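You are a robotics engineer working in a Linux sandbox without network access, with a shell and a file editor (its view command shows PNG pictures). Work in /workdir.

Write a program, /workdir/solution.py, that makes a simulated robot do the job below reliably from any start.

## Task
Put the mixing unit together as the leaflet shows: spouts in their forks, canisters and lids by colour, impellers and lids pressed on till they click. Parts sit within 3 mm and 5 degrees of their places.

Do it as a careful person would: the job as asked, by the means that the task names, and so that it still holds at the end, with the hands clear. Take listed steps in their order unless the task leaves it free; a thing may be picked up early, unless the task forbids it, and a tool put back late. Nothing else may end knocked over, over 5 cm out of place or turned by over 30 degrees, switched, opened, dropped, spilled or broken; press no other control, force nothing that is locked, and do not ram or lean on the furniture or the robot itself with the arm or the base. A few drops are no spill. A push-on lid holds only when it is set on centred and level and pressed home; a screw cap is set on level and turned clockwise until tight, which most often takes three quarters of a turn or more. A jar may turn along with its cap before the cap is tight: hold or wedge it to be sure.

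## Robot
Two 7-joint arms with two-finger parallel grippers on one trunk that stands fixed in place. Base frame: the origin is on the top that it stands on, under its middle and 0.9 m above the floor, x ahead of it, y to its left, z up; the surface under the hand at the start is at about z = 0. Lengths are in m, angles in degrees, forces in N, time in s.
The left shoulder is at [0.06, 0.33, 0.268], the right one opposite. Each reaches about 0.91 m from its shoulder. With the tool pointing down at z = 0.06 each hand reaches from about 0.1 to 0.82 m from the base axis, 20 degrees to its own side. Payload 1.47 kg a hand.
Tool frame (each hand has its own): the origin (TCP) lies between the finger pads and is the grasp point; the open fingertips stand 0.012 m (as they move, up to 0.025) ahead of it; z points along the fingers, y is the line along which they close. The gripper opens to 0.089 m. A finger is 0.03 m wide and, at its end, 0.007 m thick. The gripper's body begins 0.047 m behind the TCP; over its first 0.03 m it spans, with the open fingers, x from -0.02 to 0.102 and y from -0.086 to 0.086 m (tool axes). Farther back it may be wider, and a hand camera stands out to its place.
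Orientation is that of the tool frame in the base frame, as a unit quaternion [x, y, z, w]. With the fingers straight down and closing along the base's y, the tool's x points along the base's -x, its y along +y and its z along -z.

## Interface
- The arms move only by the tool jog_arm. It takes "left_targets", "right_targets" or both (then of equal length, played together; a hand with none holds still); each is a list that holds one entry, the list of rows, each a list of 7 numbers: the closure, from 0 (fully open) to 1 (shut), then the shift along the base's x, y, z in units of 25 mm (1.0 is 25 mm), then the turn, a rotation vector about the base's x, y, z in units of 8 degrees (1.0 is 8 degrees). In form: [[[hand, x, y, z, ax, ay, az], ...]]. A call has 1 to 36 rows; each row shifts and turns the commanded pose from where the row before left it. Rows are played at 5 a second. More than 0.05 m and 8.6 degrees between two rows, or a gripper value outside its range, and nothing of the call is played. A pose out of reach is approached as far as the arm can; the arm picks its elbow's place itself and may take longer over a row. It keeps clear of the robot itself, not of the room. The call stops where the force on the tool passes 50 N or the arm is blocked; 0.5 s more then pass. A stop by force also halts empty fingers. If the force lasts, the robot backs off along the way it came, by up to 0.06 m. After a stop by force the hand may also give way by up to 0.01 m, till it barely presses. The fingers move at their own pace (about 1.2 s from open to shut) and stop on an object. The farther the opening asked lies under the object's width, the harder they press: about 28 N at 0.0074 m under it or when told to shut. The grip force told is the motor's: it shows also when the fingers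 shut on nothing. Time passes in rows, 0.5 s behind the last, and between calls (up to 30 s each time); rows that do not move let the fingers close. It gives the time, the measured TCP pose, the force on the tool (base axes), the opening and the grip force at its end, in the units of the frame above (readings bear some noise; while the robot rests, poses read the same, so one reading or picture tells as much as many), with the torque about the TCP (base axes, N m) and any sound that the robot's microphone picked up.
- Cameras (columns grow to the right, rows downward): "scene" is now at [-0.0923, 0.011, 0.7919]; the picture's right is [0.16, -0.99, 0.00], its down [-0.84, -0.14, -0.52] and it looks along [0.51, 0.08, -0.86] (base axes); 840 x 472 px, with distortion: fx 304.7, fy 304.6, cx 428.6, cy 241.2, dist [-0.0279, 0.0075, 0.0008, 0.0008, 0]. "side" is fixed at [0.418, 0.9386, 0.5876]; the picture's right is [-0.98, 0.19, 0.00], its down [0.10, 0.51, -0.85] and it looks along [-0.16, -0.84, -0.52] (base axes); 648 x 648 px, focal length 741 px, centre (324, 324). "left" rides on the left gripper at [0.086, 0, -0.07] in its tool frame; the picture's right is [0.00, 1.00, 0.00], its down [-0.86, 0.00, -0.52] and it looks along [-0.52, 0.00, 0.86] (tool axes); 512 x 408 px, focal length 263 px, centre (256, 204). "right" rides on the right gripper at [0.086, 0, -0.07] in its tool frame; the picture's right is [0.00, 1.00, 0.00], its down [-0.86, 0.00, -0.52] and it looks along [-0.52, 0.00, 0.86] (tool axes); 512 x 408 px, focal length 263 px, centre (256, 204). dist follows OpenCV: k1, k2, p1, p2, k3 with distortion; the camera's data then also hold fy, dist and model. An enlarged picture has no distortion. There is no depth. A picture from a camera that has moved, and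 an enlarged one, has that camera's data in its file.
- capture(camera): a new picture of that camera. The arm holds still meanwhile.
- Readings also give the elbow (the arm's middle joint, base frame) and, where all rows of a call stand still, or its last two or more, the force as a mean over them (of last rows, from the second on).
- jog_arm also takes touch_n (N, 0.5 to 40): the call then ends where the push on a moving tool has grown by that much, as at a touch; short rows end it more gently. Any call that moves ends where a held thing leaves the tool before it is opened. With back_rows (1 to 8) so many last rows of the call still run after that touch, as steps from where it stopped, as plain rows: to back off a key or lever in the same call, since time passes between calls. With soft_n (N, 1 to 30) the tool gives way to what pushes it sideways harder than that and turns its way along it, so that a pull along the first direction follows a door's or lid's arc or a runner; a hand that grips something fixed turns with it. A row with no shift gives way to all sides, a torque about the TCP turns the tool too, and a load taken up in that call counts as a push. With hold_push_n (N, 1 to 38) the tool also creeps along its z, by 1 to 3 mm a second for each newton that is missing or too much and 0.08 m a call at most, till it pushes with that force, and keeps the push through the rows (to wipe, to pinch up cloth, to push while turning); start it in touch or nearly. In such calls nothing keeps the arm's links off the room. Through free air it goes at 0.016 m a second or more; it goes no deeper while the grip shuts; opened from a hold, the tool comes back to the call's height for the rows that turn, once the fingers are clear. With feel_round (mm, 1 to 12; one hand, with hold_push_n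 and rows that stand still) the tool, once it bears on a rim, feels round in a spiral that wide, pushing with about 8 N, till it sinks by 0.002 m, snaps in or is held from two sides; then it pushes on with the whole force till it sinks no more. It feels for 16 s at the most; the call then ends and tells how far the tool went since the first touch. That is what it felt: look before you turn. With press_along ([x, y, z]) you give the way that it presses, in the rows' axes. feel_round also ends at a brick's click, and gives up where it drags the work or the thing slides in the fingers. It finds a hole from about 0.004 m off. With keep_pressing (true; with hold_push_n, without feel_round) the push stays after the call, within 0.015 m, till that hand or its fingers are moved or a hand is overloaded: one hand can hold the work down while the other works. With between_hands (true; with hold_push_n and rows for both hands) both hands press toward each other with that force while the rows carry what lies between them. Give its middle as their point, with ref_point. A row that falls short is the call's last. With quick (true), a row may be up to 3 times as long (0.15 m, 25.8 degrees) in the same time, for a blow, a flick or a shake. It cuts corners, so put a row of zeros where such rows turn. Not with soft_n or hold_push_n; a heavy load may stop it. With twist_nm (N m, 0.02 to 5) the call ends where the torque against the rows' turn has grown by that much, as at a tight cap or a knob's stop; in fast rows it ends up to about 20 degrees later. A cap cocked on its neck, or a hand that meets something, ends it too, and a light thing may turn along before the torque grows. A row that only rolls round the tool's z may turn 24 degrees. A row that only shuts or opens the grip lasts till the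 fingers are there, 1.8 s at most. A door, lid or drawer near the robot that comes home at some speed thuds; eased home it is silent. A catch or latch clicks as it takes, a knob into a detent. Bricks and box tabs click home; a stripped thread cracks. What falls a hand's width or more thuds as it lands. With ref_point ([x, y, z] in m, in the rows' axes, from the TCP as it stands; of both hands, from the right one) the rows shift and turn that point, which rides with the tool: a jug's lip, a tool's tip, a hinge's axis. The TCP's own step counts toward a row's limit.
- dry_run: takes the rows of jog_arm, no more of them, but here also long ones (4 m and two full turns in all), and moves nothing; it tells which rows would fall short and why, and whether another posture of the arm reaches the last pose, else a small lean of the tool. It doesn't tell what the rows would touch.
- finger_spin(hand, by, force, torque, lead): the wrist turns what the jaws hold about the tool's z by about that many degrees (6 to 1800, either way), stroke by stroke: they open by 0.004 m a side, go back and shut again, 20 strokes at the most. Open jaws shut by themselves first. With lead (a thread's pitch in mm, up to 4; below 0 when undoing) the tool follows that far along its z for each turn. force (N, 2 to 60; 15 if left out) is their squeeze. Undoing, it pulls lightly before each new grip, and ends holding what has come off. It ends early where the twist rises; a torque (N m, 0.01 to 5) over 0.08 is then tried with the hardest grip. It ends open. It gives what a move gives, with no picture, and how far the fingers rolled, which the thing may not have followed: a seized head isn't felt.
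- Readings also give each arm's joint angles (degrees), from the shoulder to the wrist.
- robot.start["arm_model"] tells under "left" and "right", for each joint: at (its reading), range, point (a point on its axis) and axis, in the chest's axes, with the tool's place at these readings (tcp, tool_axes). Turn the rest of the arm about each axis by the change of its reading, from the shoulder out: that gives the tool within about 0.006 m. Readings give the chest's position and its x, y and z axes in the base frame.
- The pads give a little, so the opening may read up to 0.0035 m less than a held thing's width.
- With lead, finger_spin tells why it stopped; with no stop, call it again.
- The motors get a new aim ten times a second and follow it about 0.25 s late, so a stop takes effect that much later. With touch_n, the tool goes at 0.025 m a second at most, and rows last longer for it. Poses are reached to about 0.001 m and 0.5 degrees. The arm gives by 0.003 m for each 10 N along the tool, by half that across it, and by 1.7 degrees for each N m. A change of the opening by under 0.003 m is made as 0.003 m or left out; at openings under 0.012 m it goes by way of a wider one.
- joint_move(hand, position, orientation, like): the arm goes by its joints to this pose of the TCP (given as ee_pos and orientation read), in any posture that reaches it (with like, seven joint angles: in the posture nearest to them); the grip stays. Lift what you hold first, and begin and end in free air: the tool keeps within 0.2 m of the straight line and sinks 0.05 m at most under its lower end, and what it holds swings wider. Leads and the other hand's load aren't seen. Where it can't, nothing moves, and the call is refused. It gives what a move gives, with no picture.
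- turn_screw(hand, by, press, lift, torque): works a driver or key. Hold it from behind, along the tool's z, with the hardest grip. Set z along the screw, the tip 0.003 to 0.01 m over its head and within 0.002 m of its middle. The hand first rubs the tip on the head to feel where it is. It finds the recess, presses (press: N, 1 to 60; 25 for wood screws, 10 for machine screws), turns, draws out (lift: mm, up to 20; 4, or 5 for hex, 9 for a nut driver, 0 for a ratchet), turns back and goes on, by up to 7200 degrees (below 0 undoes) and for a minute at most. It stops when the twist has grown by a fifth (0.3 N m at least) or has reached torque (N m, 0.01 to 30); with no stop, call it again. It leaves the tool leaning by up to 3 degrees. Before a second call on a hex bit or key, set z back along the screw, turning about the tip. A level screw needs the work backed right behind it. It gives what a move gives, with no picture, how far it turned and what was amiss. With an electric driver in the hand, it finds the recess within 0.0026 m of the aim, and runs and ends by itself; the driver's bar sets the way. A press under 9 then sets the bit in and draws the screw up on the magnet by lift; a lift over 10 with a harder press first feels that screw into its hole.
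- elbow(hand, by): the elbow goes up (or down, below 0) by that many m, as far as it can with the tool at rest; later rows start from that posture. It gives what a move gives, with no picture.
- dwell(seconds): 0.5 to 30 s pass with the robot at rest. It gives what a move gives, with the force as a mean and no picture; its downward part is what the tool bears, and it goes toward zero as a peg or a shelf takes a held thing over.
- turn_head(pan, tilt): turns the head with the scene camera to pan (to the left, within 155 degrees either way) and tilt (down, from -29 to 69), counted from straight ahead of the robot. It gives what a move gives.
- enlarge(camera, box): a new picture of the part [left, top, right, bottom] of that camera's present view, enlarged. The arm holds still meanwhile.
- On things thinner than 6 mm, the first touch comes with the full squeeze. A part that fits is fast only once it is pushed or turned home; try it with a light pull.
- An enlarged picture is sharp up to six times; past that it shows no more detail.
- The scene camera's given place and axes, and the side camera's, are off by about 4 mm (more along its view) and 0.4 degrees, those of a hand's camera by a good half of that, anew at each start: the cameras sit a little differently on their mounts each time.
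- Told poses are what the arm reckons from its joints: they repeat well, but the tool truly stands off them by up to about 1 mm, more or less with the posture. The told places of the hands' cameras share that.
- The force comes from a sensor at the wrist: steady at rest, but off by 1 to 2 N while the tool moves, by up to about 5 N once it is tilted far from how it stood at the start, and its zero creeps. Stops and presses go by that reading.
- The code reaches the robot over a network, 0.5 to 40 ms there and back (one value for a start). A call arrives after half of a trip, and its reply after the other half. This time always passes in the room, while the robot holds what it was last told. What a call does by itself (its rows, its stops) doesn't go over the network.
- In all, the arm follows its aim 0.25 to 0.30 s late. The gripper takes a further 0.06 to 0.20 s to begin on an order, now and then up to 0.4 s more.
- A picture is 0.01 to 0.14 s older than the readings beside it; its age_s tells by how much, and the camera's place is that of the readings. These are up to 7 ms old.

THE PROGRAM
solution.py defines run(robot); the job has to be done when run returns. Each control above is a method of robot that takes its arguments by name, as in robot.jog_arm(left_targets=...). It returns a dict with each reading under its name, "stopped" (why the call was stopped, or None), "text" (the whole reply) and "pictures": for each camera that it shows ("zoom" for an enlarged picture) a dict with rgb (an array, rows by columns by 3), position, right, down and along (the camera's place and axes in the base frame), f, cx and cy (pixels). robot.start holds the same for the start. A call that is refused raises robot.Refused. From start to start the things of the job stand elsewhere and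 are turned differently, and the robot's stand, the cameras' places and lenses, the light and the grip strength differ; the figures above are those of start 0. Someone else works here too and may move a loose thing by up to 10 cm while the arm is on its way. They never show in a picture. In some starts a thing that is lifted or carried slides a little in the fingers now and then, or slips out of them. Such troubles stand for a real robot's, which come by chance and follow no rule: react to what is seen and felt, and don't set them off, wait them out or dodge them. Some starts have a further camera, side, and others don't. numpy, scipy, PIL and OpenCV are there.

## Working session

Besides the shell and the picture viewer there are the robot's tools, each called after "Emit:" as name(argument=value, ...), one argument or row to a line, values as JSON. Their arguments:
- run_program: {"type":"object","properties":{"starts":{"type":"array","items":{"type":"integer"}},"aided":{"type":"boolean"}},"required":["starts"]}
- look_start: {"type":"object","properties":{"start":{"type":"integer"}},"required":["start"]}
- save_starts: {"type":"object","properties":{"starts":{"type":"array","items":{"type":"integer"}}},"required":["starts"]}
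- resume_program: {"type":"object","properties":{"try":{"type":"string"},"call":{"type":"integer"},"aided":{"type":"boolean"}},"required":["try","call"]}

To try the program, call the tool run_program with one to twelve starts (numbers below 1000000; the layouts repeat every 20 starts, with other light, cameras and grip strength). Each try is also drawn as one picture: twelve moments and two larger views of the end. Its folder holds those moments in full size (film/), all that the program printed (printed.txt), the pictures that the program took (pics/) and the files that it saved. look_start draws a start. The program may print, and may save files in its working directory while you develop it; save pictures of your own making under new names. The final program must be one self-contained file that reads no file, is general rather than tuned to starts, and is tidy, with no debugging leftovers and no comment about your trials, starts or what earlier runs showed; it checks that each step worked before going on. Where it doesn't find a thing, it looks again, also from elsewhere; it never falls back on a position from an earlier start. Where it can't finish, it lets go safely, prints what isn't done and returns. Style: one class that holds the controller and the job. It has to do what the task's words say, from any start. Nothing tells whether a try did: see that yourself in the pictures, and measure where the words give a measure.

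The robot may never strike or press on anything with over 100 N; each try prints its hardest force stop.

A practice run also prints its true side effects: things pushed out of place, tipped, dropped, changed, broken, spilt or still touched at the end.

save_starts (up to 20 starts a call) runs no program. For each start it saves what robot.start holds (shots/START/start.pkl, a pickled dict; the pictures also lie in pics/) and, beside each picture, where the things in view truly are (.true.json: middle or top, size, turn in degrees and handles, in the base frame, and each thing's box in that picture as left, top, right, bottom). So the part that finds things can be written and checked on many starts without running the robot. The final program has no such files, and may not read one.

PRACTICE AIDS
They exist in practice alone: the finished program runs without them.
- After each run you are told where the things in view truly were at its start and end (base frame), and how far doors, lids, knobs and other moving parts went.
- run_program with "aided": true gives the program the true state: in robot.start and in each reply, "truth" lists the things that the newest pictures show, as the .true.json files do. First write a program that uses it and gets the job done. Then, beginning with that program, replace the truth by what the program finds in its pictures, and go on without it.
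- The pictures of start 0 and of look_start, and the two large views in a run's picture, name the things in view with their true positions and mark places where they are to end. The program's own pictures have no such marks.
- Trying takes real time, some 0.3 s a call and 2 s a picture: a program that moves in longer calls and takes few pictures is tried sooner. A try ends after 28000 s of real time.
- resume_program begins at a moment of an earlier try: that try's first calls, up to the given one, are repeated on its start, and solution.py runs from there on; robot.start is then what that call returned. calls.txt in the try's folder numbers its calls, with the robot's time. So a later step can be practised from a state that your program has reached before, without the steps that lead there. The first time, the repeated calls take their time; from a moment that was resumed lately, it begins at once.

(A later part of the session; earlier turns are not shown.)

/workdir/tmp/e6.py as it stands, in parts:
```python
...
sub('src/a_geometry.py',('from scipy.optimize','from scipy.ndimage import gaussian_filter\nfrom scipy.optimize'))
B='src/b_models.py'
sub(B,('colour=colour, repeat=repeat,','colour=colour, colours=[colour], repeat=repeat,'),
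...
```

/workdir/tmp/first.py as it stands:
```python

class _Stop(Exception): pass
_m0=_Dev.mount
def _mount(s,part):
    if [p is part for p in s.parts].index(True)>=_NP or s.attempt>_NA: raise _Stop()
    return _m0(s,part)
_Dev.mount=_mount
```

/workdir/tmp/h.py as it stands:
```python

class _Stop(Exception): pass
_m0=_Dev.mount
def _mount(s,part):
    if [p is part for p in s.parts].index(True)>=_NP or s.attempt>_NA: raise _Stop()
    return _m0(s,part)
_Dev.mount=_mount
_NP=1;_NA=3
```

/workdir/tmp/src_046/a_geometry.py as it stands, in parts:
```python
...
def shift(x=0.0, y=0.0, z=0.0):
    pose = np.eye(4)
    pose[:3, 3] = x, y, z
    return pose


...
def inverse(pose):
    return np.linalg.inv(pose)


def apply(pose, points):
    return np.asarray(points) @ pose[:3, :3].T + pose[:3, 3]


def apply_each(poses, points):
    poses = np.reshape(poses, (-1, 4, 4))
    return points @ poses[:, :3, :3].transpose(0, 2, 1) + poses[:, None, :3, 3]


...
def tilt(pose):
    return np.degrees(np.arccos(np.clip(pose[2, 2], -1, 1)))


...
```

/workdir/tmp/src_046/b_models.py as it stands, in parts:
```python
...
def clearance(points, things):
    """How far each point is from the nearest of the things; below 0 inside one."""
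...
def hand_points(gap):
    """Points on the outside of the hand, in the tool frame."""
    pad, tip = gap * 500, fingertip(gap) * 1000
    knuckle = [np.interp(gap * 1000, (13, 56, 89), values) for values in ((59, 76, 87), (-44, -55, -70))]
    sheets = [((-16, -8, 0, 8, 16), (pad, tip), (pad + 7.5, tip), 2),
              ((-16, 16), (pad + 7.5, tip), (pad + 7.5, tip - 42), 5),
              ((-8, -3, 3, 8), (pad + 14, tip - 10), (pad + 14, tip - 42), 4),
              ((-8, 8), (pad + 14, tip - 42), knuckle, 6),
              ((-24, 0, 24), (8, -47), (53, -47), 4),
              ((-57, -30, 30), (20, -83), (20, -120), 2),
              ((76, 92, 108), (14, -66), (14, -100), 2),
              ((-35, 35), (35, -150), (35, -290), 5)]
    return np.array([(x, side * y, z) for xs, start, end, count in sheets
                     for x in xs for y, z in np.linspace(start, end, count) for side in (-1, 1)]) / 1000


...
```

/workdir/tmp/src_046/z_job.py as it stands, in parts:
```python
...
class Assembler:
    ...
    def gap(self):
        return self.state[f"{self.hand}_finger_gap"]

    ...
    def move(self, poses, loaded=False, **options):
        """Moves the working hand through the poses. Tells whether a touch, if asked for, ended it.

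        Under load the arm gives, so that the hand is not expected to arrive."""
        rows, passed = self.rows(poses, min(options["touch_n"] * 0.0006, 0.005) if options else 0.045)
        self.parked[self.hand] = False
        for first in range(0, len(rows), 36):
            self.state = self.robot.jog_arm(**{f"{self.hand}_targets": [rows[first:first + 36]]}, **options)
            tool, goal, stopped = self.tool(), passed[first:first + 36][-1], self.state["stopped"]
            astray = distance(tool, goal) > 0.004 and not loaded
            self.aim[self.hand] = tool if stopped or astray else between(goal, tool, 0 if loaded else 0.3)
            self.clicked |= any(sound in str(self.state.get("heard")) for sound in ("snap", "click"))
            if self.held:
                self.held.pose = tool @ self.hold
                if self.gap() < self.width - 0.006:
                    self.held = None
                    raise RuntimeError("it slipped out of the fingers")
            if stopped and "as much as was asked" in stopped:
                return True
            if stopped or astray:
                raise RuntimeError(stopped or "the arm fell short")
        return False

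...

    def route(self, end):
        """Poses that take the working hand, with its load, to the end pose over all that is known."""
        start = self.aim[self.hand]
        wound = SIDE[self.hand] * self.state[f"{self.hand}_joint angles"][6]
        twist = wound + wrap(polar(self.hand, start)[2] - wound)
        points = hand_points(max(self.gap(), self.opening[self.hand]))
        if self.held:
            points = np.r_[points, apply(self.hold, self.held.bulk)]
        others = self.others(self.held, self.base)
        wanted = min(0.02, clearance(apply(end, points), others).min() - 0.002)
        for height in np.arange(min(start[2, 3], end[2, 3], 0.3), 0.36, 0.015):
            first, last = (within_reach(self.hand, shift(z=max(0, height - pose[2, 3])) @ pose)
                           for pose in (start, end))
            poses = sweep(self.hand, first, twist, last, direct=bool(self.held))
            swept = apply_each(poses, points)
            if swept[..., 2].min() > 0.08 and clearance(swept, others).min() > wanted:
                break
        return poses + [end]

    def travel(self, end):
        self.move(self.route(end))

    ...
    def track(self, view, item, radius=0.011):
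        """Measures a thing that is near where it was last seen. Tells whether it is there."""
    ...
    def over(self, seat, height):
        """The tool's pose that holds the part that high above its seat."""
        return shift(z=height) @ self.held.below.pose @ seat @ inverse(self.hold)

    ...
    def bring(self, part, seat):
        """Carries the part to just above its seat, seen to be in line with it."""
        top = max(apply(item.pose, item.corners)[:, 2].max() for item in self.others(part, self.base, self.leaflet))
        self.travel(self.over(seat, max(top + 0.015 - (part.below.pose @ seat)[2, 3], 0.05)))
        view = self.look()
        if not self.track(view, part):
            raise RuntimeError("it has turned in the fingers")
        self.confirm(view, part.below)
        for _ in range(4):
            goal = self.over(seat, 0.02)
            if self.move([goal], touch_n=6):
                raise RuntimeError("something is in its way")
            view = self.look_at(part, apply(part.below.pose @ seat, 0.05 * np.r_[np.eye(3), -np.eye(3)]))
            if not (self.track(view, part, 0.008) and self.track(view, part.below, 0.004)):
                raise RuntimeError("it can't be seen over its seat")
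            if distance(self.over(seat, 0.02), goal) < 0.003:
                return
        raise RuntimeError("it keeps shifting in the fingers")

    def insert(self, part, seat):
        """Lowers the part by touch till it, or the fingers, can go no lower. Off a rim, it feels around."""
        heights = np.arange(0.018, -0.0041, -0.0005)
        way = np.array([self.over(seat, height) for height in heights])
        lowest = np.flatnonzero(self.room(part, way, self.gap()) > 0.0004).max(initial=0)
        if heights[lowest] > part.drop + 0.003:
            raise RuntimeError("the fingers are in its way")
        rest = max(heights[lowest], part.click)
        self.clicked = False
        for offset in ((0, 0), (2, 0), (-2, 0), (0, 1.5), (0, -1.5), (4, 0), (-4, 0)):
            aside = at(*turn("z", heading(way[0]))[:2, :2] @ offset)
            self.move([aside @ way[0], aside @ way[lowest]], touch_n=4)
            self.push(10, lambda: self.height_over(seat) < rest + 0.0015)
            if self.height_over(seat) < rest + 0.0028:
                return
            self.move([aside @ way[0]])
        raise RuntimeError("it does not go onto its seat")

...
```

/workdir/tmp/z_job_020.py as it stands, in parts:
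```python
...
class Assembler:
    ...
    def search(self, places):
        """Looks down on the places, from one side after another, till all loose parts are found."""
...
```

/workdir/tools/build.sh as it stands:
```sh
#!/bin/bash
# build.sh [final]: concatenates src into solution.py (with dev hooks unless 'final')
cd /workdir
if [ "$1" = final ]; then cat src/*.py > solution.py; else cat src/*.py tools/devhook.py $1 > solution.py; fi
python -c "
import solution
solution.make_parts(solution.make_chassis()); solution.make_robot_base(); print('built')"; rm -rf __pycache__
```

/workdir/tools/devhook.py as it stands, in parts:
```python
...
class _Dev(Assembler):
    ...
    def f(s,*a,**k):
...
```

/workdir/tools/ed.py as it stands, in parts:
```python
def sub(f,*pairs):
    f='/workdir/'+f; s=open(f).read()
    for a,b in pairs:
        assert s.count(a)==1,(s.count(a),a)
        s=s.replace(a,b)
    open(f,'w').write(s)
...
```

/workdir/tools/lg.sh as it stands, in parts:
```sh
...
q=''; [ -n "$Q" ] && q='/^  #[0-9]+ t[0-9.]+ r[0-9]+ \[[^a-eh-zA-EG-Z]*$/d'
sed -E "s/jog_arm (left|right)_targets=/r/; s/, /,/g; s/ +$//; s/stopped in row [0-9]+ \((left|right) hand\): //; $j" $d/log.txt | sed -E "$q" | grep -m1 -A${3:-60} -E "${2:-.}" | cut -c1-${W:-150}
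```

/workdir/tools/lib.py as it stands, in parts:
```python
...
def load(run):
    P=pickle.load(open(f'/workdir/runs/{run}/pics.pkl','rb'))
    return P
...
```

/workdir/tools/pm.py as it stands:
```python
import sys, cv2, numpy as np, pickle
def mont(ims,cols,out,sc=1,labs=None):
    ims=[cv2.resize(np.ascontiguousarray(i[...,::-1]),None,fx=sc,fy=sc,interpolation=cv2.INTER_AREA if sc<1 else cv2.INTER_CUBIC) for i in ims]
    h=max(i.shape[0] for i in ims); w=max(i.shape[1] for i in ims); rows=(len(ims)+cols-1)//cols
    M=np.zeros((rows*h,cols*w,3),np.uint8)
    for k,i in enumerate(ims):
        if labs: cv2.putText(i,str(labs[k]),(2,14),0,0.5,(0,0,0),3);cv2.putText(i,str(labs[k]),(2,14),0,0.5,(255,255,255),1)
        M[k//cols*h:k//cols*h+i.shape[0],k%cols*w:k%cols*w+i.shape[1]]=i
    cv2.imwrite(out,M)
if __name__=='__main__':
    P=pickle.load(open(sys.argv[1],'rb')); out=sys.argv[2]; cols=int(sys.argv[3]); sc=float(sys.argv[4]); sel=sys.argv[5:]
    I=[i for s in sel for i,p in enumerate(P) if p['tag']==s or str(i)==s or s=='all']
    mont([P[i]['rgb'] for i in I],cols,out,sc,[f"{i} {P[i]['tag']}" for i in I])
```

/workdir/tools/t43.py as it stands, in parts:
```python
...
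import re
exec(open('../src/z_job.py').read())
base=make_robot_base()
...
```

View /workdir/runs/046_start144/film.png

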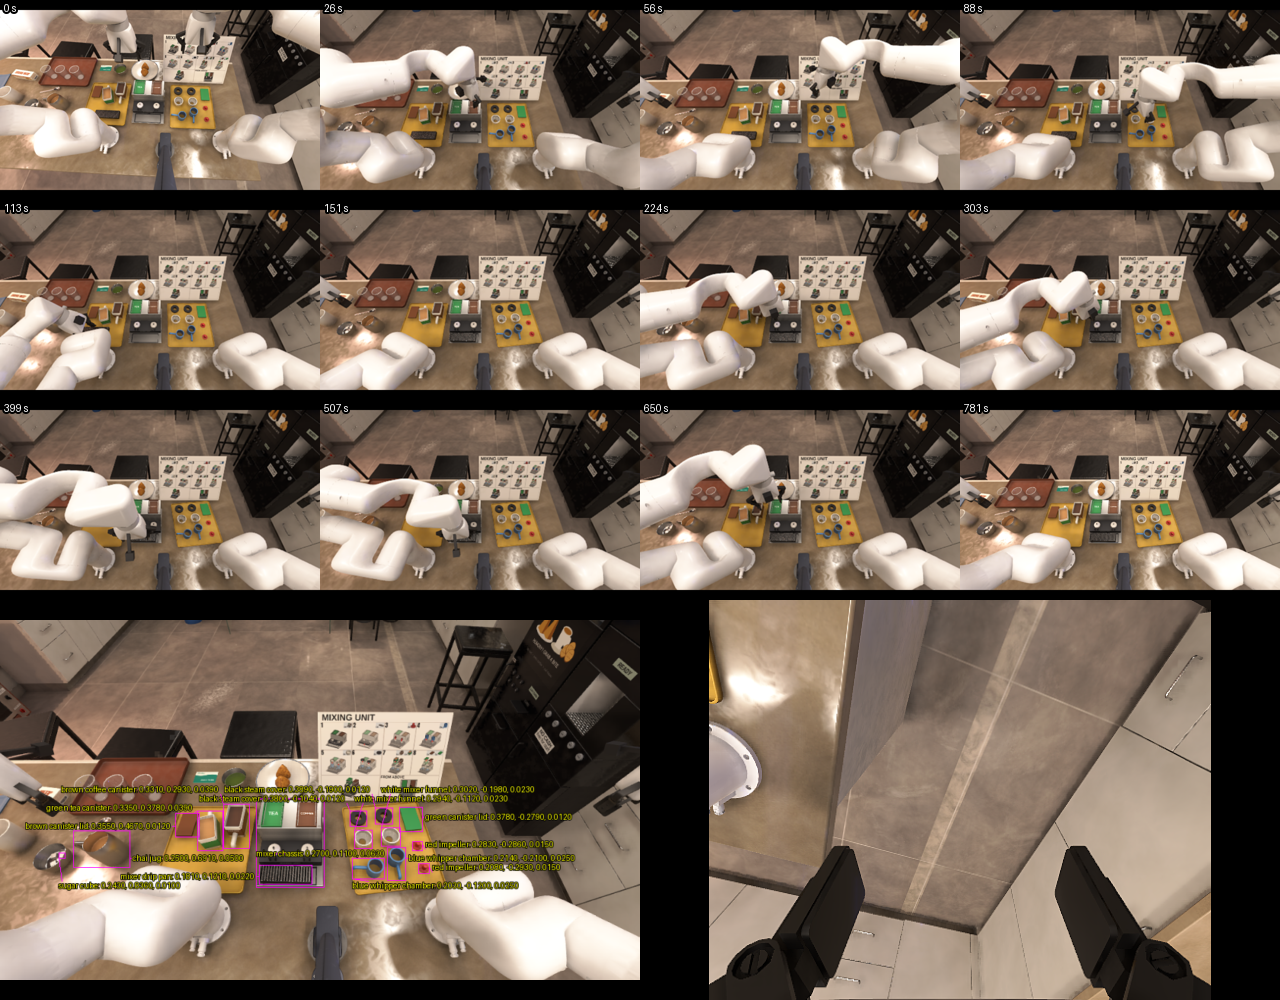

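```bash
cd /workdir
python - <<'E'
import sys,re; sys.path.insert(0,'tools')
from ed import *
sub('src/z_job.py',('''            swept = apply_each(poses, points)
''','''            poses = [*map(self.off_base, poses)] if self.held else poses
            swept = apply_each(poses, points)
'''),('''    def route(self, end):
''','''    def off_base(self, tool):
        """The tool's pose, moved ahead as far as keeps the held part well off the robot's columns."""
        ways = np.outer(np.arange(0, 0.1, 0.005), (1, 0, 0))
        room = clearance(apply(tool @ self.hold, self.held.bulk) + ways[:, None], [self.base]).min(1)
        return shift(*ways[np.argmax(room > 0.05)]) @ tool

    def route(self, end):
'''),('''        self.travel(self.over(seat, max(top''','''        planned = self.over(seat, 0.02)
        self.travel(self.over(seat, max(top'''),('''        if not self.track(view, part):
            raise RuntimeError("it has turned in the fingers")
''','''        if not self.track(view, part):
            raise RuntimeError("it can't be seen in the fingers")
'''),('''            goal = self.over(seat, 0.02)
''','''            goal = self.over(seat, 0.02)
            if tilt(inverse(planned) @ goal) > 10:
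                raise RuntimeError("it has turned in the fingers")
'''))
E
for d in runs/047_start143 runs/047_start148 runs/036_start1{03,11,15,17,04,10} runs/038_start12{1,3,8}; do echo $d; grep -m1 -A9 "^ insert pan" $d/log.txt | sed '/let_go/,$d' | tail -n +2 | cut -c1-170 | sed 's/jog_arm//;s/_targets//;s/stopped in//'; done
```

```text
runs/047_start143
  #55 t118.2  left=5 touch_n=4 [232.4, 210.2, 55.8] F [-0.7, 0.4, 0.3] g 0.0479 J [38, -36, -5, 180, -5, 35, -53]  row 5 (left hand): TOUCH 
  #56 t118.9  left=1 [232.3, 210.2, 55.6] F [-4.4, 1.8, 6.9] g 0.0479 J [38, -36, -4, 180, -5, 35, -53]  
  #57 t119.7  left=1 [232.2, 210.3, 55.4] F [-1.2, 0.7, 0.7] g 0.0479 J [38, -36, -5, 180, -5, 35, -53]  
    height 11.6
runs/047_start148
  #58 t126.5  left=5 touch_n=4 [231.7, 160.5, 55.6] F [-1.0, 0.3, 0.9] g 0.0481 J [22, -28, 31, 173, 25, 34, -62]  row 5 (left hand): TOUCH 
  #59 t127.3  left=1 [231.7, 160.5, 55.6] F [-0.9, 0.5, 0.8] g 0.0481 J [22, -28, 31, 173, 25, 34, -62]  
    height 10.9
runs/036_start103
  #60 t113.6  left=4 touch_n=4 [286.5, 193.5, 55.2] F [-0.5, 0.3, 0.7] g 0.0481 J [38, -20, -8, 170, -6, 29, -55]  row 4 (left hand): TOUCH 
  #61 t114.3  left=1 [286.5, 193.5, 55.2] F [-0.9, 0.6, 0.5] g 0.0481 J [38, -20, -8, 170, -6, 29, -55]  
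    height 10.2
runs/036_start111
  #56 t113.4  left=5 touch_n=4 [233.0, 57.5, 66.1] F [0.5, 0.4, -0.5] g 0.0479 J [97, -22, -55, 174, -9, 3, -40]  row 4 (left hand): TOUCH 
  #57 t114.2  left=1 [232.7, 57.3, 62.2] F [-0.1, 0.2, -0.4] g 0.0479 J [99, -21, -57, 174, -8, 2, -41]  
  #58 t114.9  left=1 [233.0, 57.2, 60.3] F [0.4, 0.4, -0.6] g 0.0479 J [101, -21, -59, 174, -8, 1, -41]  
  #59 t115.7  left=1 [232.7, 57.2, 56.6] F [0.0, 0.0, 0.2] g 0.0479 J [104, -20, -61, 174, -7, 0, -42]  
  #60 t116.5  left=1 [232.7, 57.3, 56.6] F [0.2, 0.5, -0.3] g 0.0479 J [104, -20, -61, 174, -7, 0, -42]  
    height 7.42
runs/036_start115
  #57 t112.5  left=5 touch_n=4 [232.7, 57.3, 56.6] F [0.0, 0.2, -0.2] g 0.048 J [103, -20, -61, 174, -7, 0, -41]  
  #58 t113.2  left=1 [232.7, 57.3, 56.7] F [0.2, 0.3, -0.5] g 0.048 J [103, -20, -61, 174, -7, 0, -41]  
    height 7.12
runs/036_start117
  #74 t136.8  left=4 touch_n=4 [232.1, 106.1, 55.2] F [-0.7, -0.1, -0.8] g 0.0481 J [6, -23, 55, 165, 35, 34, -61]  row 4 (left hand): TOUCH 
  #75 t137.6  left=1 [232.2, 105.8, 55.5] F [-0.5, -0.2, -0.7] g 0.0481 J [6, -24, 55, 165, 35, 34, -61]  
    height 10.2
runs/036_start104
  #57 t118.6  left=5 touch_n=4 [182.7, 90.3, 56.4] F [0.3, -0.3, -0.4] g 0.048 J [74, -1, -5, 150, -10, 55, -13]  
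  #58 t119.3  left=1 [182.6, 90.2, 56.6] F [0.3, -0.2, -0.4] g 0.048 J [74, -1, -5, 150, -10, 55, -13]  
    height 7.49
runs/036_start110
  #124 t241.5  left=5 touch_n=4 [182.7, 160.0, 56.1] F [0.6, -0.5, -0.7] g 0.048 J [56, -36, -4, 180, -3, 35, -34]  
  #125 t242.2  left=1 [182.2, 159.8, 55.2] F [-4.7, 1.1, 8.0] g 0.048 J [56, -36, -3, 181, -3, 35, -34]  
  #126 t242.9  left=1 [181.9, 160.0, 55.7] F [0.1, -0.4, -0.6] g 0.048 J [56, -36, -4, 180, -3, 35, -34]  
    height 8.84
runs/038_start121
  #56 t122.0  left=5 touch_n=4 [232.3, 57.6, 57.2] F [-0.1, 0.4, -0.2] g 0.048 J [102, -20, -59, 174, -6, 0, -42]  
  #57 t122.8  left=1 [232.6, 57.9, 57.7] F [-0.7, -0.1, -0.8] g 0.048 J [102, -20, -59, 174, -6, 1, -42]  
    height 7.27
runs/038_start123
  #61 t139.2  left=4 touch_n=4 [231.8, 209.2, 56.2] F [-0.3, -0.2, 0.3] g 0.0479 J [16, -38, 29, 179, 29, 39, -73]  
  #62 t140.0  left=1 [232.2, 209.1, 55.8] F [-4.4, 2.5, 9.1] g 0.0479 J [18, -38, 27, 180, 27, 38, -71]  
  #63 t140.8  left=1 [231.4, 209.4, 56.3] F [0.0, -0.5, -0.5] g 0.0479 J [18, -38, 27, 179, 27, 38, -72]  
    height 11.5
runs/038_start128
  #58 t127.1  left=4 touch_n=4 [232.3, 161.4, 55.0] F [-0.7, 0.6, -1.0] g 0.0479 J [21, -28, 32, 173, 26, 34, -63]  row 4 (left hand): TOUCH 
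  #59 t127.8  left=1 [232.4, 161.2, 55.2] F [-0.9, 0.2, -0.9] g 0.0479 J [21, -28, 32, 173, 26, 34, -63]  
    height 11.1
```

```bash
cd /workdir; python - <<'E'
import sys,re; sys.path.insert(0,'tools')
from ed import *
sub('src/z_job.py',('''        lowest = np.flatnonzero(self.room(part, way, self.gap()) > 0.0004).max(initial=0)
''','''        spare = 0.002 * (part.kind == "pan")  # Beside the pan, a finger would land squarely on the deck.
        lowest = np.flatnonzero(self.room(part, shift(z=-spare) @ way, self.gap()) > 0.0004).max(initial=0)
'''))
E
cat > tools/raw.py <<'E'
# raw.py run cols scale first last [step]: montage of the pictures taken between two call numbers
import sys,glob,cv2,os
sys.path.insert(0,'/workdir/tools'); from pm import mont
if os.path.exists('/workdir/tmp/m.png'): os.remove('/workdir/tmp/m.png')
d='/workdir/runs/'+sys.argv[1]
calls=[int(l.split()[0]) for l in open(d+'/calls.txt') if 'enlarge' in l]
sel=[(c,f) for c,f in zip(calls,sorted(glob.glob(d+'/pics/*_zoom.png'))) if int(sys.argv[4])<=c<=int(sys.argv[5])][::int((sys.argv+[1])[6])]
mont([cv2.imread(f)[...,::-1] for _,f in sel],int(sys.argv[2]),'/workdir/tmp/m.png',float(sys.argv[3]),[str(c) for c,_ in sel])
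E
sed -n '40,200p' runs/046_start146/calls.txt | sed 's/ s / /;s/jog_arm/J/;s/dry_run/d/;s/enlarge/PIC/' | awk '{printf "%s%s@%s ",$1,$3,$2}'; echo; echo; sed -n '40,190p' runs/046_start144/calls.txt | sed 's/ s / /;s/jog_arm/J/;s/dry_run/d/;s/enlarge/PIC/' | awk '{printf "%s%s@%s ",$1,$3,$2}'; python tools/raw.py 046_start146 8 0.36 42 200
```

```text
40PIC@88.2 41J@91.7 42d@91.8 43J@97.9 44PIC@97.9 45J@101.3 46J@105.4 47PIC@105.4 48J@108.7 49PIC@108.8 50d@110.5 51J@111.9 52d@111.9 53d@113.9 54J@115.8 55d@115.9 56J@117.1 57J@126.1 58J@127.3 59d@127.4 60J@132.8 61PIC@132.8 62d@137.1 63J@139.3 64PIC@139.3 65d@139.5 66J@142.5 67PIC@142.5 68d@142.6 69J@146.0 70PIC@146.1 71d@146.1 72J@149.9 73PIC@150.0 74d@163.9 75J@169.6 76PIC@169.6 77d@169.7 78J@173.5 79PIC@173.6 80d@173.6 81J@177.5 82PIC@177.5 83J@193.7 84d@193.8 85J@201.0 86PIC@201.1 87J@202.9 88J@207.1 89PIC@207.1 90J@209.2 91PIC@209.2 92d@209.4 93J@210.6 94elbow@212.2 95d@212.3 96J@214.7 97PIC@214.8 98J@222.1 99PIC@222.2 100J@224.5 101J@225.2 102d@225.2 103J@225.9 104d@226.0 105J@227.2 106d@227.2 107J@228.6 108PIC@228.7 109J@235.7 110PIC@235.7 111J@238.3 112d@238.4 113J@239.6 114d@241.5 115J@245.3 116PIC@245.4 117J@253.4 118J@254.8 119J@256.0 120d@256.0 121J@257.2 122d@257.3 123J@260.1 124PIC@260.1 125d@263.3 126J@264.5 127PIC@264.6 128d@264.7 129J@267.9 130PIC@268.0 131d@268.1 132J@271.9 133PIC@271.9 134d@272.0 135J@275.8 136PIC@275.9 137d@293.4 138J@299.8 139PIC@299.9 140d@299.9 141J@303.8 142PIC@303.8 143d@303.9 144J@307.7 145PIC@307.8 146J@329.0 147d@329.1 148J@332.3 149PIC@332.3 150J@334.2 151J@338.3 152PIC@338.3 153J@340.4 154PIC@340.5 155d@340.6 156J@341.8 157d@341.9 158J@345.5 159PIC@345.6 160J@352.6 161PIC@352.6 162J@354.8 163J@355.6 164J@356.4 165J@357.2 166J@358.6 167d@358.7 168J@359.9 169PIC@359.9 170J@362.7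 171d@362.8 172J@364.0 173J@364.8 174J@366.9 175J@367.7 176J@368.5 177J@369.3 178J@371.4 179d@371.4 180J@374.8 181PIC@374.9 182J@376.8 183J@380.8 184PIC@380.9 185J@382.4 186PIC@382.4 187d@382.6 188J@383.9 189elbow@385.2 190d@385.3 191J@391.2 192PIC@391.2 193J@396.7 194PIC@396.8 195J@399.8 196J@400.6 197J@401.6 198d@401.7 199J@402.9 200PIC@402.9 

40J@96.4 41J@97.5 42d@97.5 43J@101.5 44PIC@101.5 45J@103.3 46J@107.2 47PIC@107.2 48J@110.6 49PIC@110.6 50d@112.0 51J@113.1 52d@113.2 53J@119.1 54PIC@119.2 55d@120.6 56J@121.7 57d@121.8 58J@123.1 59PIC@123.1 60J@130.8 61d@130.8 62J@131.9 63elbow@132.7 64d@132.7 65J@137.1 66PIC@137.1 67d@142.1 68J@144.2 69PIC@144.2 70d@144.7 71J@148.0 72PIC@148.1 73J@150.7 74d@150.7 75J@154.7 76PIC@154.7 77J@163.8 78d@163.8 79J@169.2 80PIC@169.2 81d@169.2 82J@172.9 83PIC@172.9 84d@173.0 85J@176.7 86PIC@176.7 87d@190.3 88J@196.6 89PIC@196.6 90d@196.7 91J@200.4 92PIC@200.5 93d@200.5 94J@204.3 95PIC@204.3 96J@223.7 97d@223.7 98J@225.2 99J@226.0 100J@228.4 101d@228.4 102J@229.5 103elbow@230.4 104d@230.5 105J@234.6 106PIC@234.6 107d@237.6 108J@239.8 109PIC@239.8 110d@239.9 111J@244.1 112PIC@244.1 113d@244.1 114J@248.2 115PIC@248.2 116d@248.3 117J@252.0 118PIC@252.0 119d@269.7 120J@276.0 121PIC@276.0 122d@276.1 123J@279.8 124PIC@279.9 125d@279.9 126J@283.6 127PIC@283.7 128J@303.5 129d@303.5 130J@305.0 131J@305.8 132J@308.1 133d@308.1 134J@309.2 135elbow@310.1 136d@310.1 137J@314.3 138PIC@314.3 139d@317.3 140J@319.4 141PIC@319.4 142d@319.6 143J@321.9 144PIC@321.9 145d@321.9 146J@324.9 147PIC@324.9 148d@324.9 149J@328.7 150PIC@328.7 151d@345.9 152J@351.8 153PIC@351.8 154d@351.9 155J@355.2 156PIC@355.2 157d@355.3 158J@359.1 159PIC@359.1 160J@377.9 161d@377.9 162J@379.6 163J@380.3 164J@382.6 165d@382.6 166J@383.8 167elbow@384.9 168d@384.9 169J@389.4 170PIC@389.4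 171d@392.5 172J@394.6 173PIC@394.6 174d@394.8 175J@398.9 176PIC@398.9 177d@398.9 178J@402.7 179PIC@402.7 180d@402.7 181J@406.5 182PIC@406.5 183d@422.4 184J@428.7 185PIC@428.8 186d@428.8 187J@432.6 188PIC@432.6 189d@432.6 190J@436.4 
```

View /workdir/tmp/m.png

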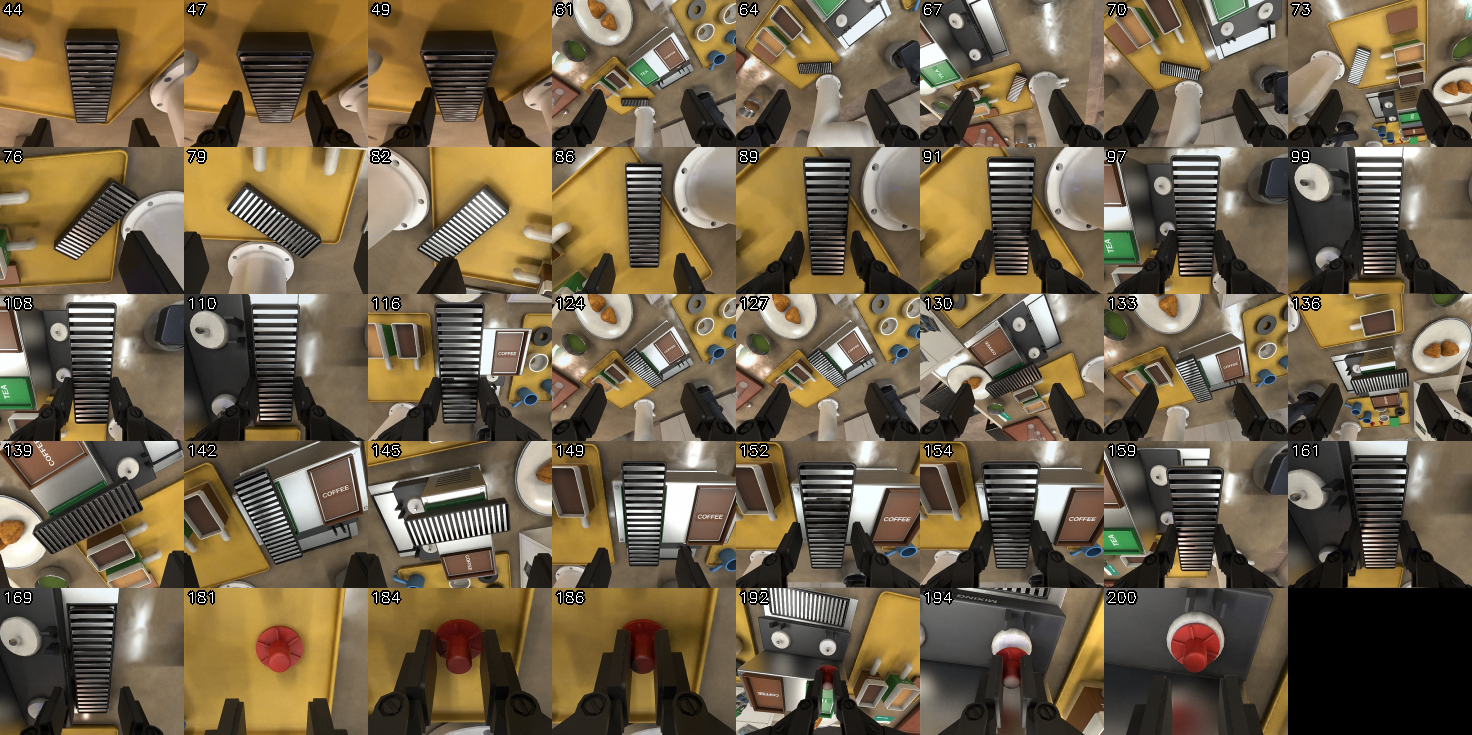

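```bash
cd /workdir/tools; cat > t44.py <<'E'
from lib import *
import re
for d in sorted(glob.glob('../runs/0[234]*/log.txt')):
    r=d.split('/')[2]
    if r<'027' or not os.path.exists(d[:-7]+'pics.pkl'): continue
    P=load(r); L=open(d).read().split('\n')
    for i,l in enumerate(L):
        m=re.match(r'\s+#\d+ pic (\d+)',l)
        if m: k=int(m[1])
        if l.startswith(' insert pan'):
            p=P[k]; ch=[f[2] for f in p['fits'] if f[0]=='chassis'][-1]; pan=[f[2] for f in p['fits'] if f[0]=='pan'][-1]
            C=copy.copy(THINGS['chassis']); C.pose=ch; out=[]
            for l2 in L[i+1:i+4]:
                m=re.search(r'\[(\S+), (\S+), (\S+)\] F \[(\S+), (\S+), (\S+)\]',l2)
                if not m: break
                T=p['tool'].copy(); T[:3,3]=[float(m[j])/1000 for j in (1,2,3)]; F=np.linalg.norm([float(m[j]) for j in (4,5,6)])
                hp=hand_points(p['gap']); c=clearance(apply(T,hp),[C])
                out.append(f"{'T' if 'TOUCH' in l2 else ' '}F{F:.0f} room {c.min()*1000:.1f} h{(T[2,3]-p['tool'][2,3]+pan[2,3]-.008)*1000:.1f}")
            pad=apply(inverse(ch)@T,[[0,s*p['gap']/2,0] for s in (1,-1)])[:,0].min()*1000-54
            print(r,'lean%4.0f'%(np.sign(T[2,0])*(180-tilt(T))),'pad-deck %.1f'%pad,(hp[c.argmin()]*1000).round().astype(int),' | '.join(out))
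E
python t44.py
```

```text
027_start81 lean  24 pad-deck 10.6 [ -8 -38  13]  F1 room 1.8 h7.5 |  F0 room 1.8 h7.5
027_start82 lean -24 pad-deck 10.4 [  8 -38  -8]  F1 room 0.9 h14.2 |  F1 room 1.1 h14.4
027_start85 lean -24 pad-deck 9.2 [  8 -38  13]  F1 room 0.6 h7.1 |  F1 room 0.7 h7.2
027_start88 lean  -0 pad-deck 10.8 [  8 -38  13]  F1 room 1.8 h10.8 |  F0 room 2.5 h11.5
027_start89 lean  24 pad-deck 10.7 [-8 38 13]  F1 room 1.6 h7.8 |  F1 room 1.5 h7.7
027_start91 lean  24 pad-deck 9.7 [ -8 -38  13]  F1 room 1.5 h7.8 |  F1 room 1.3 h7.6
027_start93 lean -21 pad-deck 8.7 [-8 32 23]  F1 room 1.1 h10.3 |  F1 room 1.1 h10.6
027_start94 lean  24 pad-deck 9.7 [ -8 -38  13]  F1 room 1.3 h7.1 |  F1 room 1.4 h7.2
027_start96 lean -24 pad-deck 11.3 [  8 -38  13]  F1 room 1.9 h9.1 |  F1 room 3.0 h10.2
027_start98 lean -24 pad-deck 10.1 [  8 -38  13]  F1 room 1.3 h7.7 |  F0 room 1.4 h7.8
027_start99 lean  24 pad-deck 9.6 [ -8 -38  13]  F0 room 0.4 h6.9 |  F0 room 0.6 h7.1
036_start100 lean   0 pad-deck 9.7 [-8 38 13]  F0 room 1.5 h10.5 |  F1 room 1.6 h10.6
036_start103 lean   0 pad-deck 10.1 [ -8 -38  13] TF1 room 1.8 h10.2 |  F1 room 1.8 h10.2
036_start104 lean -24 pad-deck 9.8 [  8 -38  13]  F1 room 0.8 h7.3 |  F1 room 1.0 h7.5
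036_start106 lean  -0 pad-deck 9.3 [-16  31  23]  F0 room 1.8 h11.1 |  F1 room 1.8 h11.2
036_start107 lean  24 pad-deck 8.9 [-16  32  23]  F0 room 1.5 h8.7 |  F0 room 1.3 h9.4
036_start109 lean  24 pad-deck 8.9 [ 8 31 23]  F1 room 1.7 h8.7 |  F1 room 1.5 h9.2
036_start110 lean   0 pad-deck 9.9 [ -8 -38  13]  F1 room 1.6 h9.2 |  F9 room 1.7 h8.3 |  F1 room 2.2 h8.8
036_start111 lean  24 pad-deck 9.4 [-16 -31  23] TF1 room 1.7 h16.9 |  F0 room 2.0 h13.0 |  F1 room 1.7 h11.1
036_start112 lean -12 pad-deck 10.5 [  8 -38  13]  F1 room 0.9 h9.1 |  F1 room 0.7 h8.9
036_start115 lean  24 pad-deck 9.3 [ -8 -38  13]  F0 room 1.2 h7.0 |  F1 room 1.3 h7.1
036_start117 lean   1 pad-deck 9.8 [ 16 -32  23] TF1 room 2.1 h9.9 |  F1 room 2.1 h10.2
036_start119 lean  24 pad-deck 10.3 [ -8 -38  13]  F0 room 1.2 h7.4 |  F1 room 1.2 h7.4
038_start121 lean  24 pad-deck 8.4 [  8 -32  23]  F0 room 1.2 h6.7 |  F1 room 0.9 h7.2
038_start123 lean   0 pad-deck 11.3 [ -8 -38  13]  F0 room 2.8 h11.4 |  F10 room 2.4 h11.0 |  F1 room 2.9 h11.5
038_start128 lean   0 pad-deck 9.5 [ -8 -38  13] TF1 room 1.5 h10.9 |  F1 room 1.7 h11.1
038_start136 lean -12 pad-deck 10.6 [  8 -38  13]  F1 room 0.4 h8.5 |  F1 room 0.6 h8.7
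047_start143 lean  -0 pad-deck 10.1 [  8 -38  13] TF1 room 2.2 h12.0 |  F8 room 2.2 h11.8 |  F2 room 2.0 h11.6
047_start144 lean  -0 pad-deck 9.5 [-16 -32  23] TF1 room 2.0 h11.7 |  F1 room 2.0 h11.7
047_start146 lean  37 pad-deck 11.0 [-16 -32  -8] TF1 room 2.4 h14.9 |  F6 room 2.5 h14.8 |  F7 room 3.3 h14.2
047_start148 lean  -0 pad-deck 9.8 [  8 -38  13] TF1 room 1.9 h10.9 |  F1 room 1.9 h10.9
```

```bash
cd /workdir; python - <<'E'
import sys,re; sys.path.insert(0,'tools')
from ed import *
sub('src/z_job.py',('if heights[lowest] > part.drop + 0.003:','if heights[lowest] > part.drop + spare + 0.003:'))
sub('src/b_models.py',('''              ((-8, 8), (pad + 14, tip - 42), knuckle, 6),
''','''              ((0,), (pad + 11, tip - 7.5), (pad + 14, tip - 7.5), 2),
              ((-8, 8), (pad + 14, tip - 42), knuckle, 6),
'''))
E
(cat tmp/first.py; echo '_NP=1;_NA=1') > tmp/h.py; tools/build.sh tmp/h.py
```

```text
built
```

Emit:
resume_program(
  try="046_start144",
  call=95,
)

```text
start 144: the program ran to its end; ended at 467 s after 115 calls; force stops 0; side effects: none; picture: runs/048_start144/film.png
truly, at the start (base frame, m): mixer chassis middle [0.27, 0.11, 0.063], turned -90.0 degrees; mixer drip pan middle [0.195, 0.36, 0.014], turned -90.0 degrees; blue whipper chamber middle [0.202, -0.075, 0.025], turned 170.0 degrees; white mixer funnel middle [0.293, -0.075, 0.023], turned -90.0 degrees; black steam cover middle [0.38, -0.075, 0.012], turned -90.0 degrees; green tea canister middle [0.335, 0.378, 0.039], turned 106.0 degrees; blue whipper chamber middle [0.204, -0.165, 0.025], turned -90.0 degrees; white mixer funnel middle [0.293, -0.162, 0.023], turned -90.0 degrees; black steam cover middle [0.38, -0.162, 0.012], turned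 -90.0 degrees; brown coffee canister middle [0.331, 0.293, 0.039], turned -90.0 degrees; red impeller middle [0.19, -0.247, 0.015], turned -90.0 degrees; green canister lid middle [0.36, -0.25, 0.012], turned -90.0 degrees; red impeller middle [0.265, -0.247, 0.015], turned -90.0 degrees; brown canister lid middle [0.355, 0.467, 0.012], turned -90.0 degrees; mixing unit leaflet middle [0.555, -0.18, 0.133], turned -90.0 degrees; samosa middle [0.52, 0.165, 0.032], turned 90.0 degrees
truly, at the end (base frame, m): mixer chassis middle [0.27, 0.11, 0.063], turned -90.0 degrees; mixer drip pan middle [0.181, 0.121, 0.022], turned 90.0 degrees; blue whipper chamber middle [0.203, -0.12, 0.025], turned 176.0 degrees; white mixer funnel middle [0.294, -0.112, 0.023], turned -84.0 degrees; black steam cover middle [0.38, -0.104, 0.012], turned -84.0 degrees; green tea canister middle [0.335, 0.378, 0.039], turned 106.0 degrees; blue whipper chamber middle [0.214, -0.21, 0.025], turned -85.0 degrees; white mixer funnel middle [0.302, -0.198, 0.023], turned -84.0 degrees; black steam cover middle [0.389, -0.19, 0.012], turned -84.0 degrees; brown coffee canister middle [0.331, 0.293, 0.039], turned -90.0 degrees; red impeller middle [0.208, -0.293, 0.015], turned -84.0 degrees; green canister lid middle [0.378, -0.279, 0.012], turned -84.0 degrees; red impeller middle [0.283, -0.286, 0.015], turned -84.0 degrees; brown canister lid middle [0.355, 0.467, 0.012], turned -90.0 degrees; yellow draining tray middle [0.29, -0.199, 0.006], turned -84.0 degrees; samosa middle [0.52, 0.165, 0.032], turned 90.0 degrees
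pan: the arm fell short
pan: the arm fell short
CRASH
```

```bash
cd /workdir; d=$(ls -d runs/*_start144 | tail -1); sed -n '/^ take pan/,$p' $d/log.txt | grep -v "reg \(tea\|coffee\)" | cut -c1-420 | head -16; (cat tmp/first.py; echo '_NP=3;_NA=0') > tmp/h.py; tools/build.sh tmp/h.py
```

```text
 take pan left
 approach pan left
 note_clutter pan left
 shove pan left
  #67 t382.1 jog_arm left_targets=1 [224.9, 157.2, 189.4] F [-0.3, 0.1, 0.2] g 0.0 J [50, -48, -3, 162, -2, 66, 88]  
  #69 t383.6 jog_arm left_targets=5 [181.0, 174.4, 84.6] F [-0.6, 0.3, 0.4] g 0.0 J [51, -49, 1, 180, 1, 49, 91]  
  #70 t384.4 jog_arm left_targets=1 [181.8, 173.9, 70.0] F [-0.2, 0.2, 0.2] g 0.0 J [43, -45, 15, 181, 15, 44, 83]  
  #71 t386.7 jog_arm left_targets=9 touch_n=3 [181.5, 173.4, 64.1] F [-0.2, 0.1, 0.5] g 0.0 J [38, -45, 23, 181, 24, 44, 77]  
 !! the arm fell short
 recover pan left
  #73 t387.9 jog_arm left_targets=3 [181.2, 174.2, 134.2] F [-0.3, 0.3, 0.4] g 0.0 J [36, -60, 19, 174, 18, 65, 77]  
 stocktake  left
 scan  left
  #74 t388.8 elbow hand=left by=0.05099999999999999 [181.3, 173.7, 134.4] F [-0.2, 0.3, 0.2] g 0.0 J [40, -58, 14, 174, 13, 64, 81]  {'left hand out of reach, approached as far as the arm can': 'row 1'}
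  #76 t392.9 jog_arm left_targets=12 [406.0, 116.1, 329.4] F [-0.5, 0.4, 0.1] g 0.0888 J [42, -14, -9, 115, -2, 80, 2]  
  #77 pic 20 left f269
built
```

Emit:
run_program(
  starts=[147,141],
  aided=true,
)

```text
start 147: the program ran to its end; ended at 124 s after 56 calls; force stops 0; side effects: none; picture: runs/049_start147/film.png
truly, at the start (base frame, m): mixer chassis middle [0.27, 0.11, 0.063], turned -90.0 degrees; mixer drip pan middle [0.197, 0.404, 0.014], turned -85.0 degrees; blue whipper chamber middle [0.204, -0.08, 0.025], turned -90.0 degrees; white mixer funnel middle [0.293, -0.075, 0.023], turned -90.0 degrees; black steam cover middle [0.392, -0.059, 0.012], turned 166.0 degrees; green tea canister middle [0.33, 0.38, 0.039], turned -90.0 degrees; blue whipper chamber middle [0.204, -0.165, 0.025], turned -90.0 degrees; white mixer funnel middle [0.293, -0.162, 0.023], turned -90.0 degrees; black steam cover middle [0.38, -0.162, 0.012], turned -90.0 degrees; brown coffee canister middle [0.331, 0.293, 0.039], turned -90.0 degrees; red impeller middle [0.151, -0.254, 0.015], turned -95.0 degrees; green canister lid middle [0.36, -0.25, 0.012], turned -90.0 degrees; red impeller middle [0.265, -0.247, 0.015], turned -90.0 degrees; brown canister lid middle [0.326, 0.467, 0.012], turned -165.0 degrees; mixing unit leaflet middle [0.555, -0.18, 0.133], turned -90.0 degrees; yellow draining tray middle [0.28, -0.16, 0.006], turned -90.0 degrees
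truly, at the end (base frame, m): mixer chassis middle [0.27, 0.11, 0.063], turned -90.0 degrees; mixer drip pan middle [0.21, 0.333, 0.014], turned -84.0 degrees; blue whipper chamber middle [0.204, -0.08, 0.025], turned -90.0 degrees; white mixer funnel middle [0.293, -0.075, 0.023], turned -90.0 degrees; black steam cover middle [0.392, -0.059, 0.012], turned 166.0 degrees; green tea canister middle [0.33, 0.38, 0.039], turned -90.0 degrees; blue whipper chamber middle [0.204, -0.165, 0.025], turned -90.0 degrees; white mixer funnel middle [0.293, -0.162, 0.023], turned -90.0 degrees; black steam cover middle [0.38, -0.162, 0.012], turned -90.0 degrees; brown coffee canister middle [0.331, 0.293, 0.039], turned -90.0 degrees; red impeller middle [0.151, -0.254, 0.015], turned -95.0 degrees; green canister lid middle [0.36, -0.25, 0.012], turned -90.0 degrees; red impeller middle [0.265, -0.247, 0.015], turned -90.0 degrees; brown canister lid middle [0.326, 0.467, 0.012], turned -165.0 degrees; yellow canister tray middle [0.28, 0.38, 0.006], turned -90.0 degrees; chai jug middle [0.25, 0.691, 0.05], turned 90.0 degrees
pan: it is not where it was
CRASH

start 141: the program ran to its end; ended at 246 s after 126 calls; force stops 0; side effects: none; picture: runs/049_start141/film.png
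truly, at the start (base frame, m): mixer chassis middle [0.32, 0.06, 0.063], turned -90.0 degrees; mixer drip pan middle [0.245, 0.31, 0.014], turned -90.0 degrees; blue whipper chamber middle [0.254, -0.13, 0.025], turned -90.0 degrees; white mixer funnel middle [0.343, -0.125, 0.023], turned -90.0 degrees; black steam cover middle [0.429, -0.112, 0.012], turned -27.0 degrees; green tea canister middle [0.381, 0.33, 0.039], turned -90.0 degrees; blue whipper chamber middle [0.231, -0.196, 0.025], turned 85.0 degrees; white mixer funnel middle [0.334, -0.22, 0.023], turned -2.0 degrees; black steam cover middle [0.43, -0.212, 0.012], turned -90.0 degrees; brown coffee canister middle [0.381, 0.243, 0.039], turned -90.0 degrees; red impeller middle [0.199, -0.3, 0.015], turned -113.0 degrees; green canister lid middle [0.41, -0.3, 0.012], turned -90.0 degrees; red impeller middle [0.319, -0.312, 0.015], turned 11.0 degrees; brown canister lid middle [0.367, 0.423, 0.012], turned 117.0 degrees; yellow draining tray middle [0.33, -0.21, 0.006], turned -90.0 degrees; mixing unit leaflet middle [0.605, -0.23, 0.133], turned -90.0 degrees
truly, at the end (base frame, m): mixer chassis middle [0.32, 0.06, 0.063], turned -90.0 degrees; mixer drip pan middle [0.232, 0.06, 0.018], turned 90.0 degrees; blue whipper chamber middle [0.254, -0.13, 0.025], turned -90.0 degrees; white mixer funnel middle [0.343, -0.125, 0.023], turned -90.0 degrees; black steam cover middle [0.429, -0.112, 0.012], turned -27.0 degrees; green tea canister middle [0.381, 0.33, 0.039], turned -90.0 degrees; blue whipper chamber middle [0.231, -0.196, 0.025], turned 85.0 degrees; white mixer funnel middle [0.334, -0.22, 0.023], turned -2.0 degrees; black steam cover middle [0.43, -0.212, 0.012], turned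 -90.0 degrees; brown coffee canister middle [0.381, 0.243, 0.039], turned -90.0 degrees; red impeller middle [0.199, -0.3, 0.015], turned -113.0 degrees; green canister lid middle [0.41, -0.3, 0.012], turned -90.0 degrees; red impeller middle [0.302, 0.11, 0.059], turned 119.0 degrees; brown canister lid middle [0.367, 0.423, 0.012], turned 117.0 degrees; yellow draining tray middle [0.33, -0.21, 0.006], turned -90.0 degrees; chai jug middle [0.3, 0.641, 0.05], turned 90.0 degrees
coffee impeller: no hand could take it where it lay
CRASH
```

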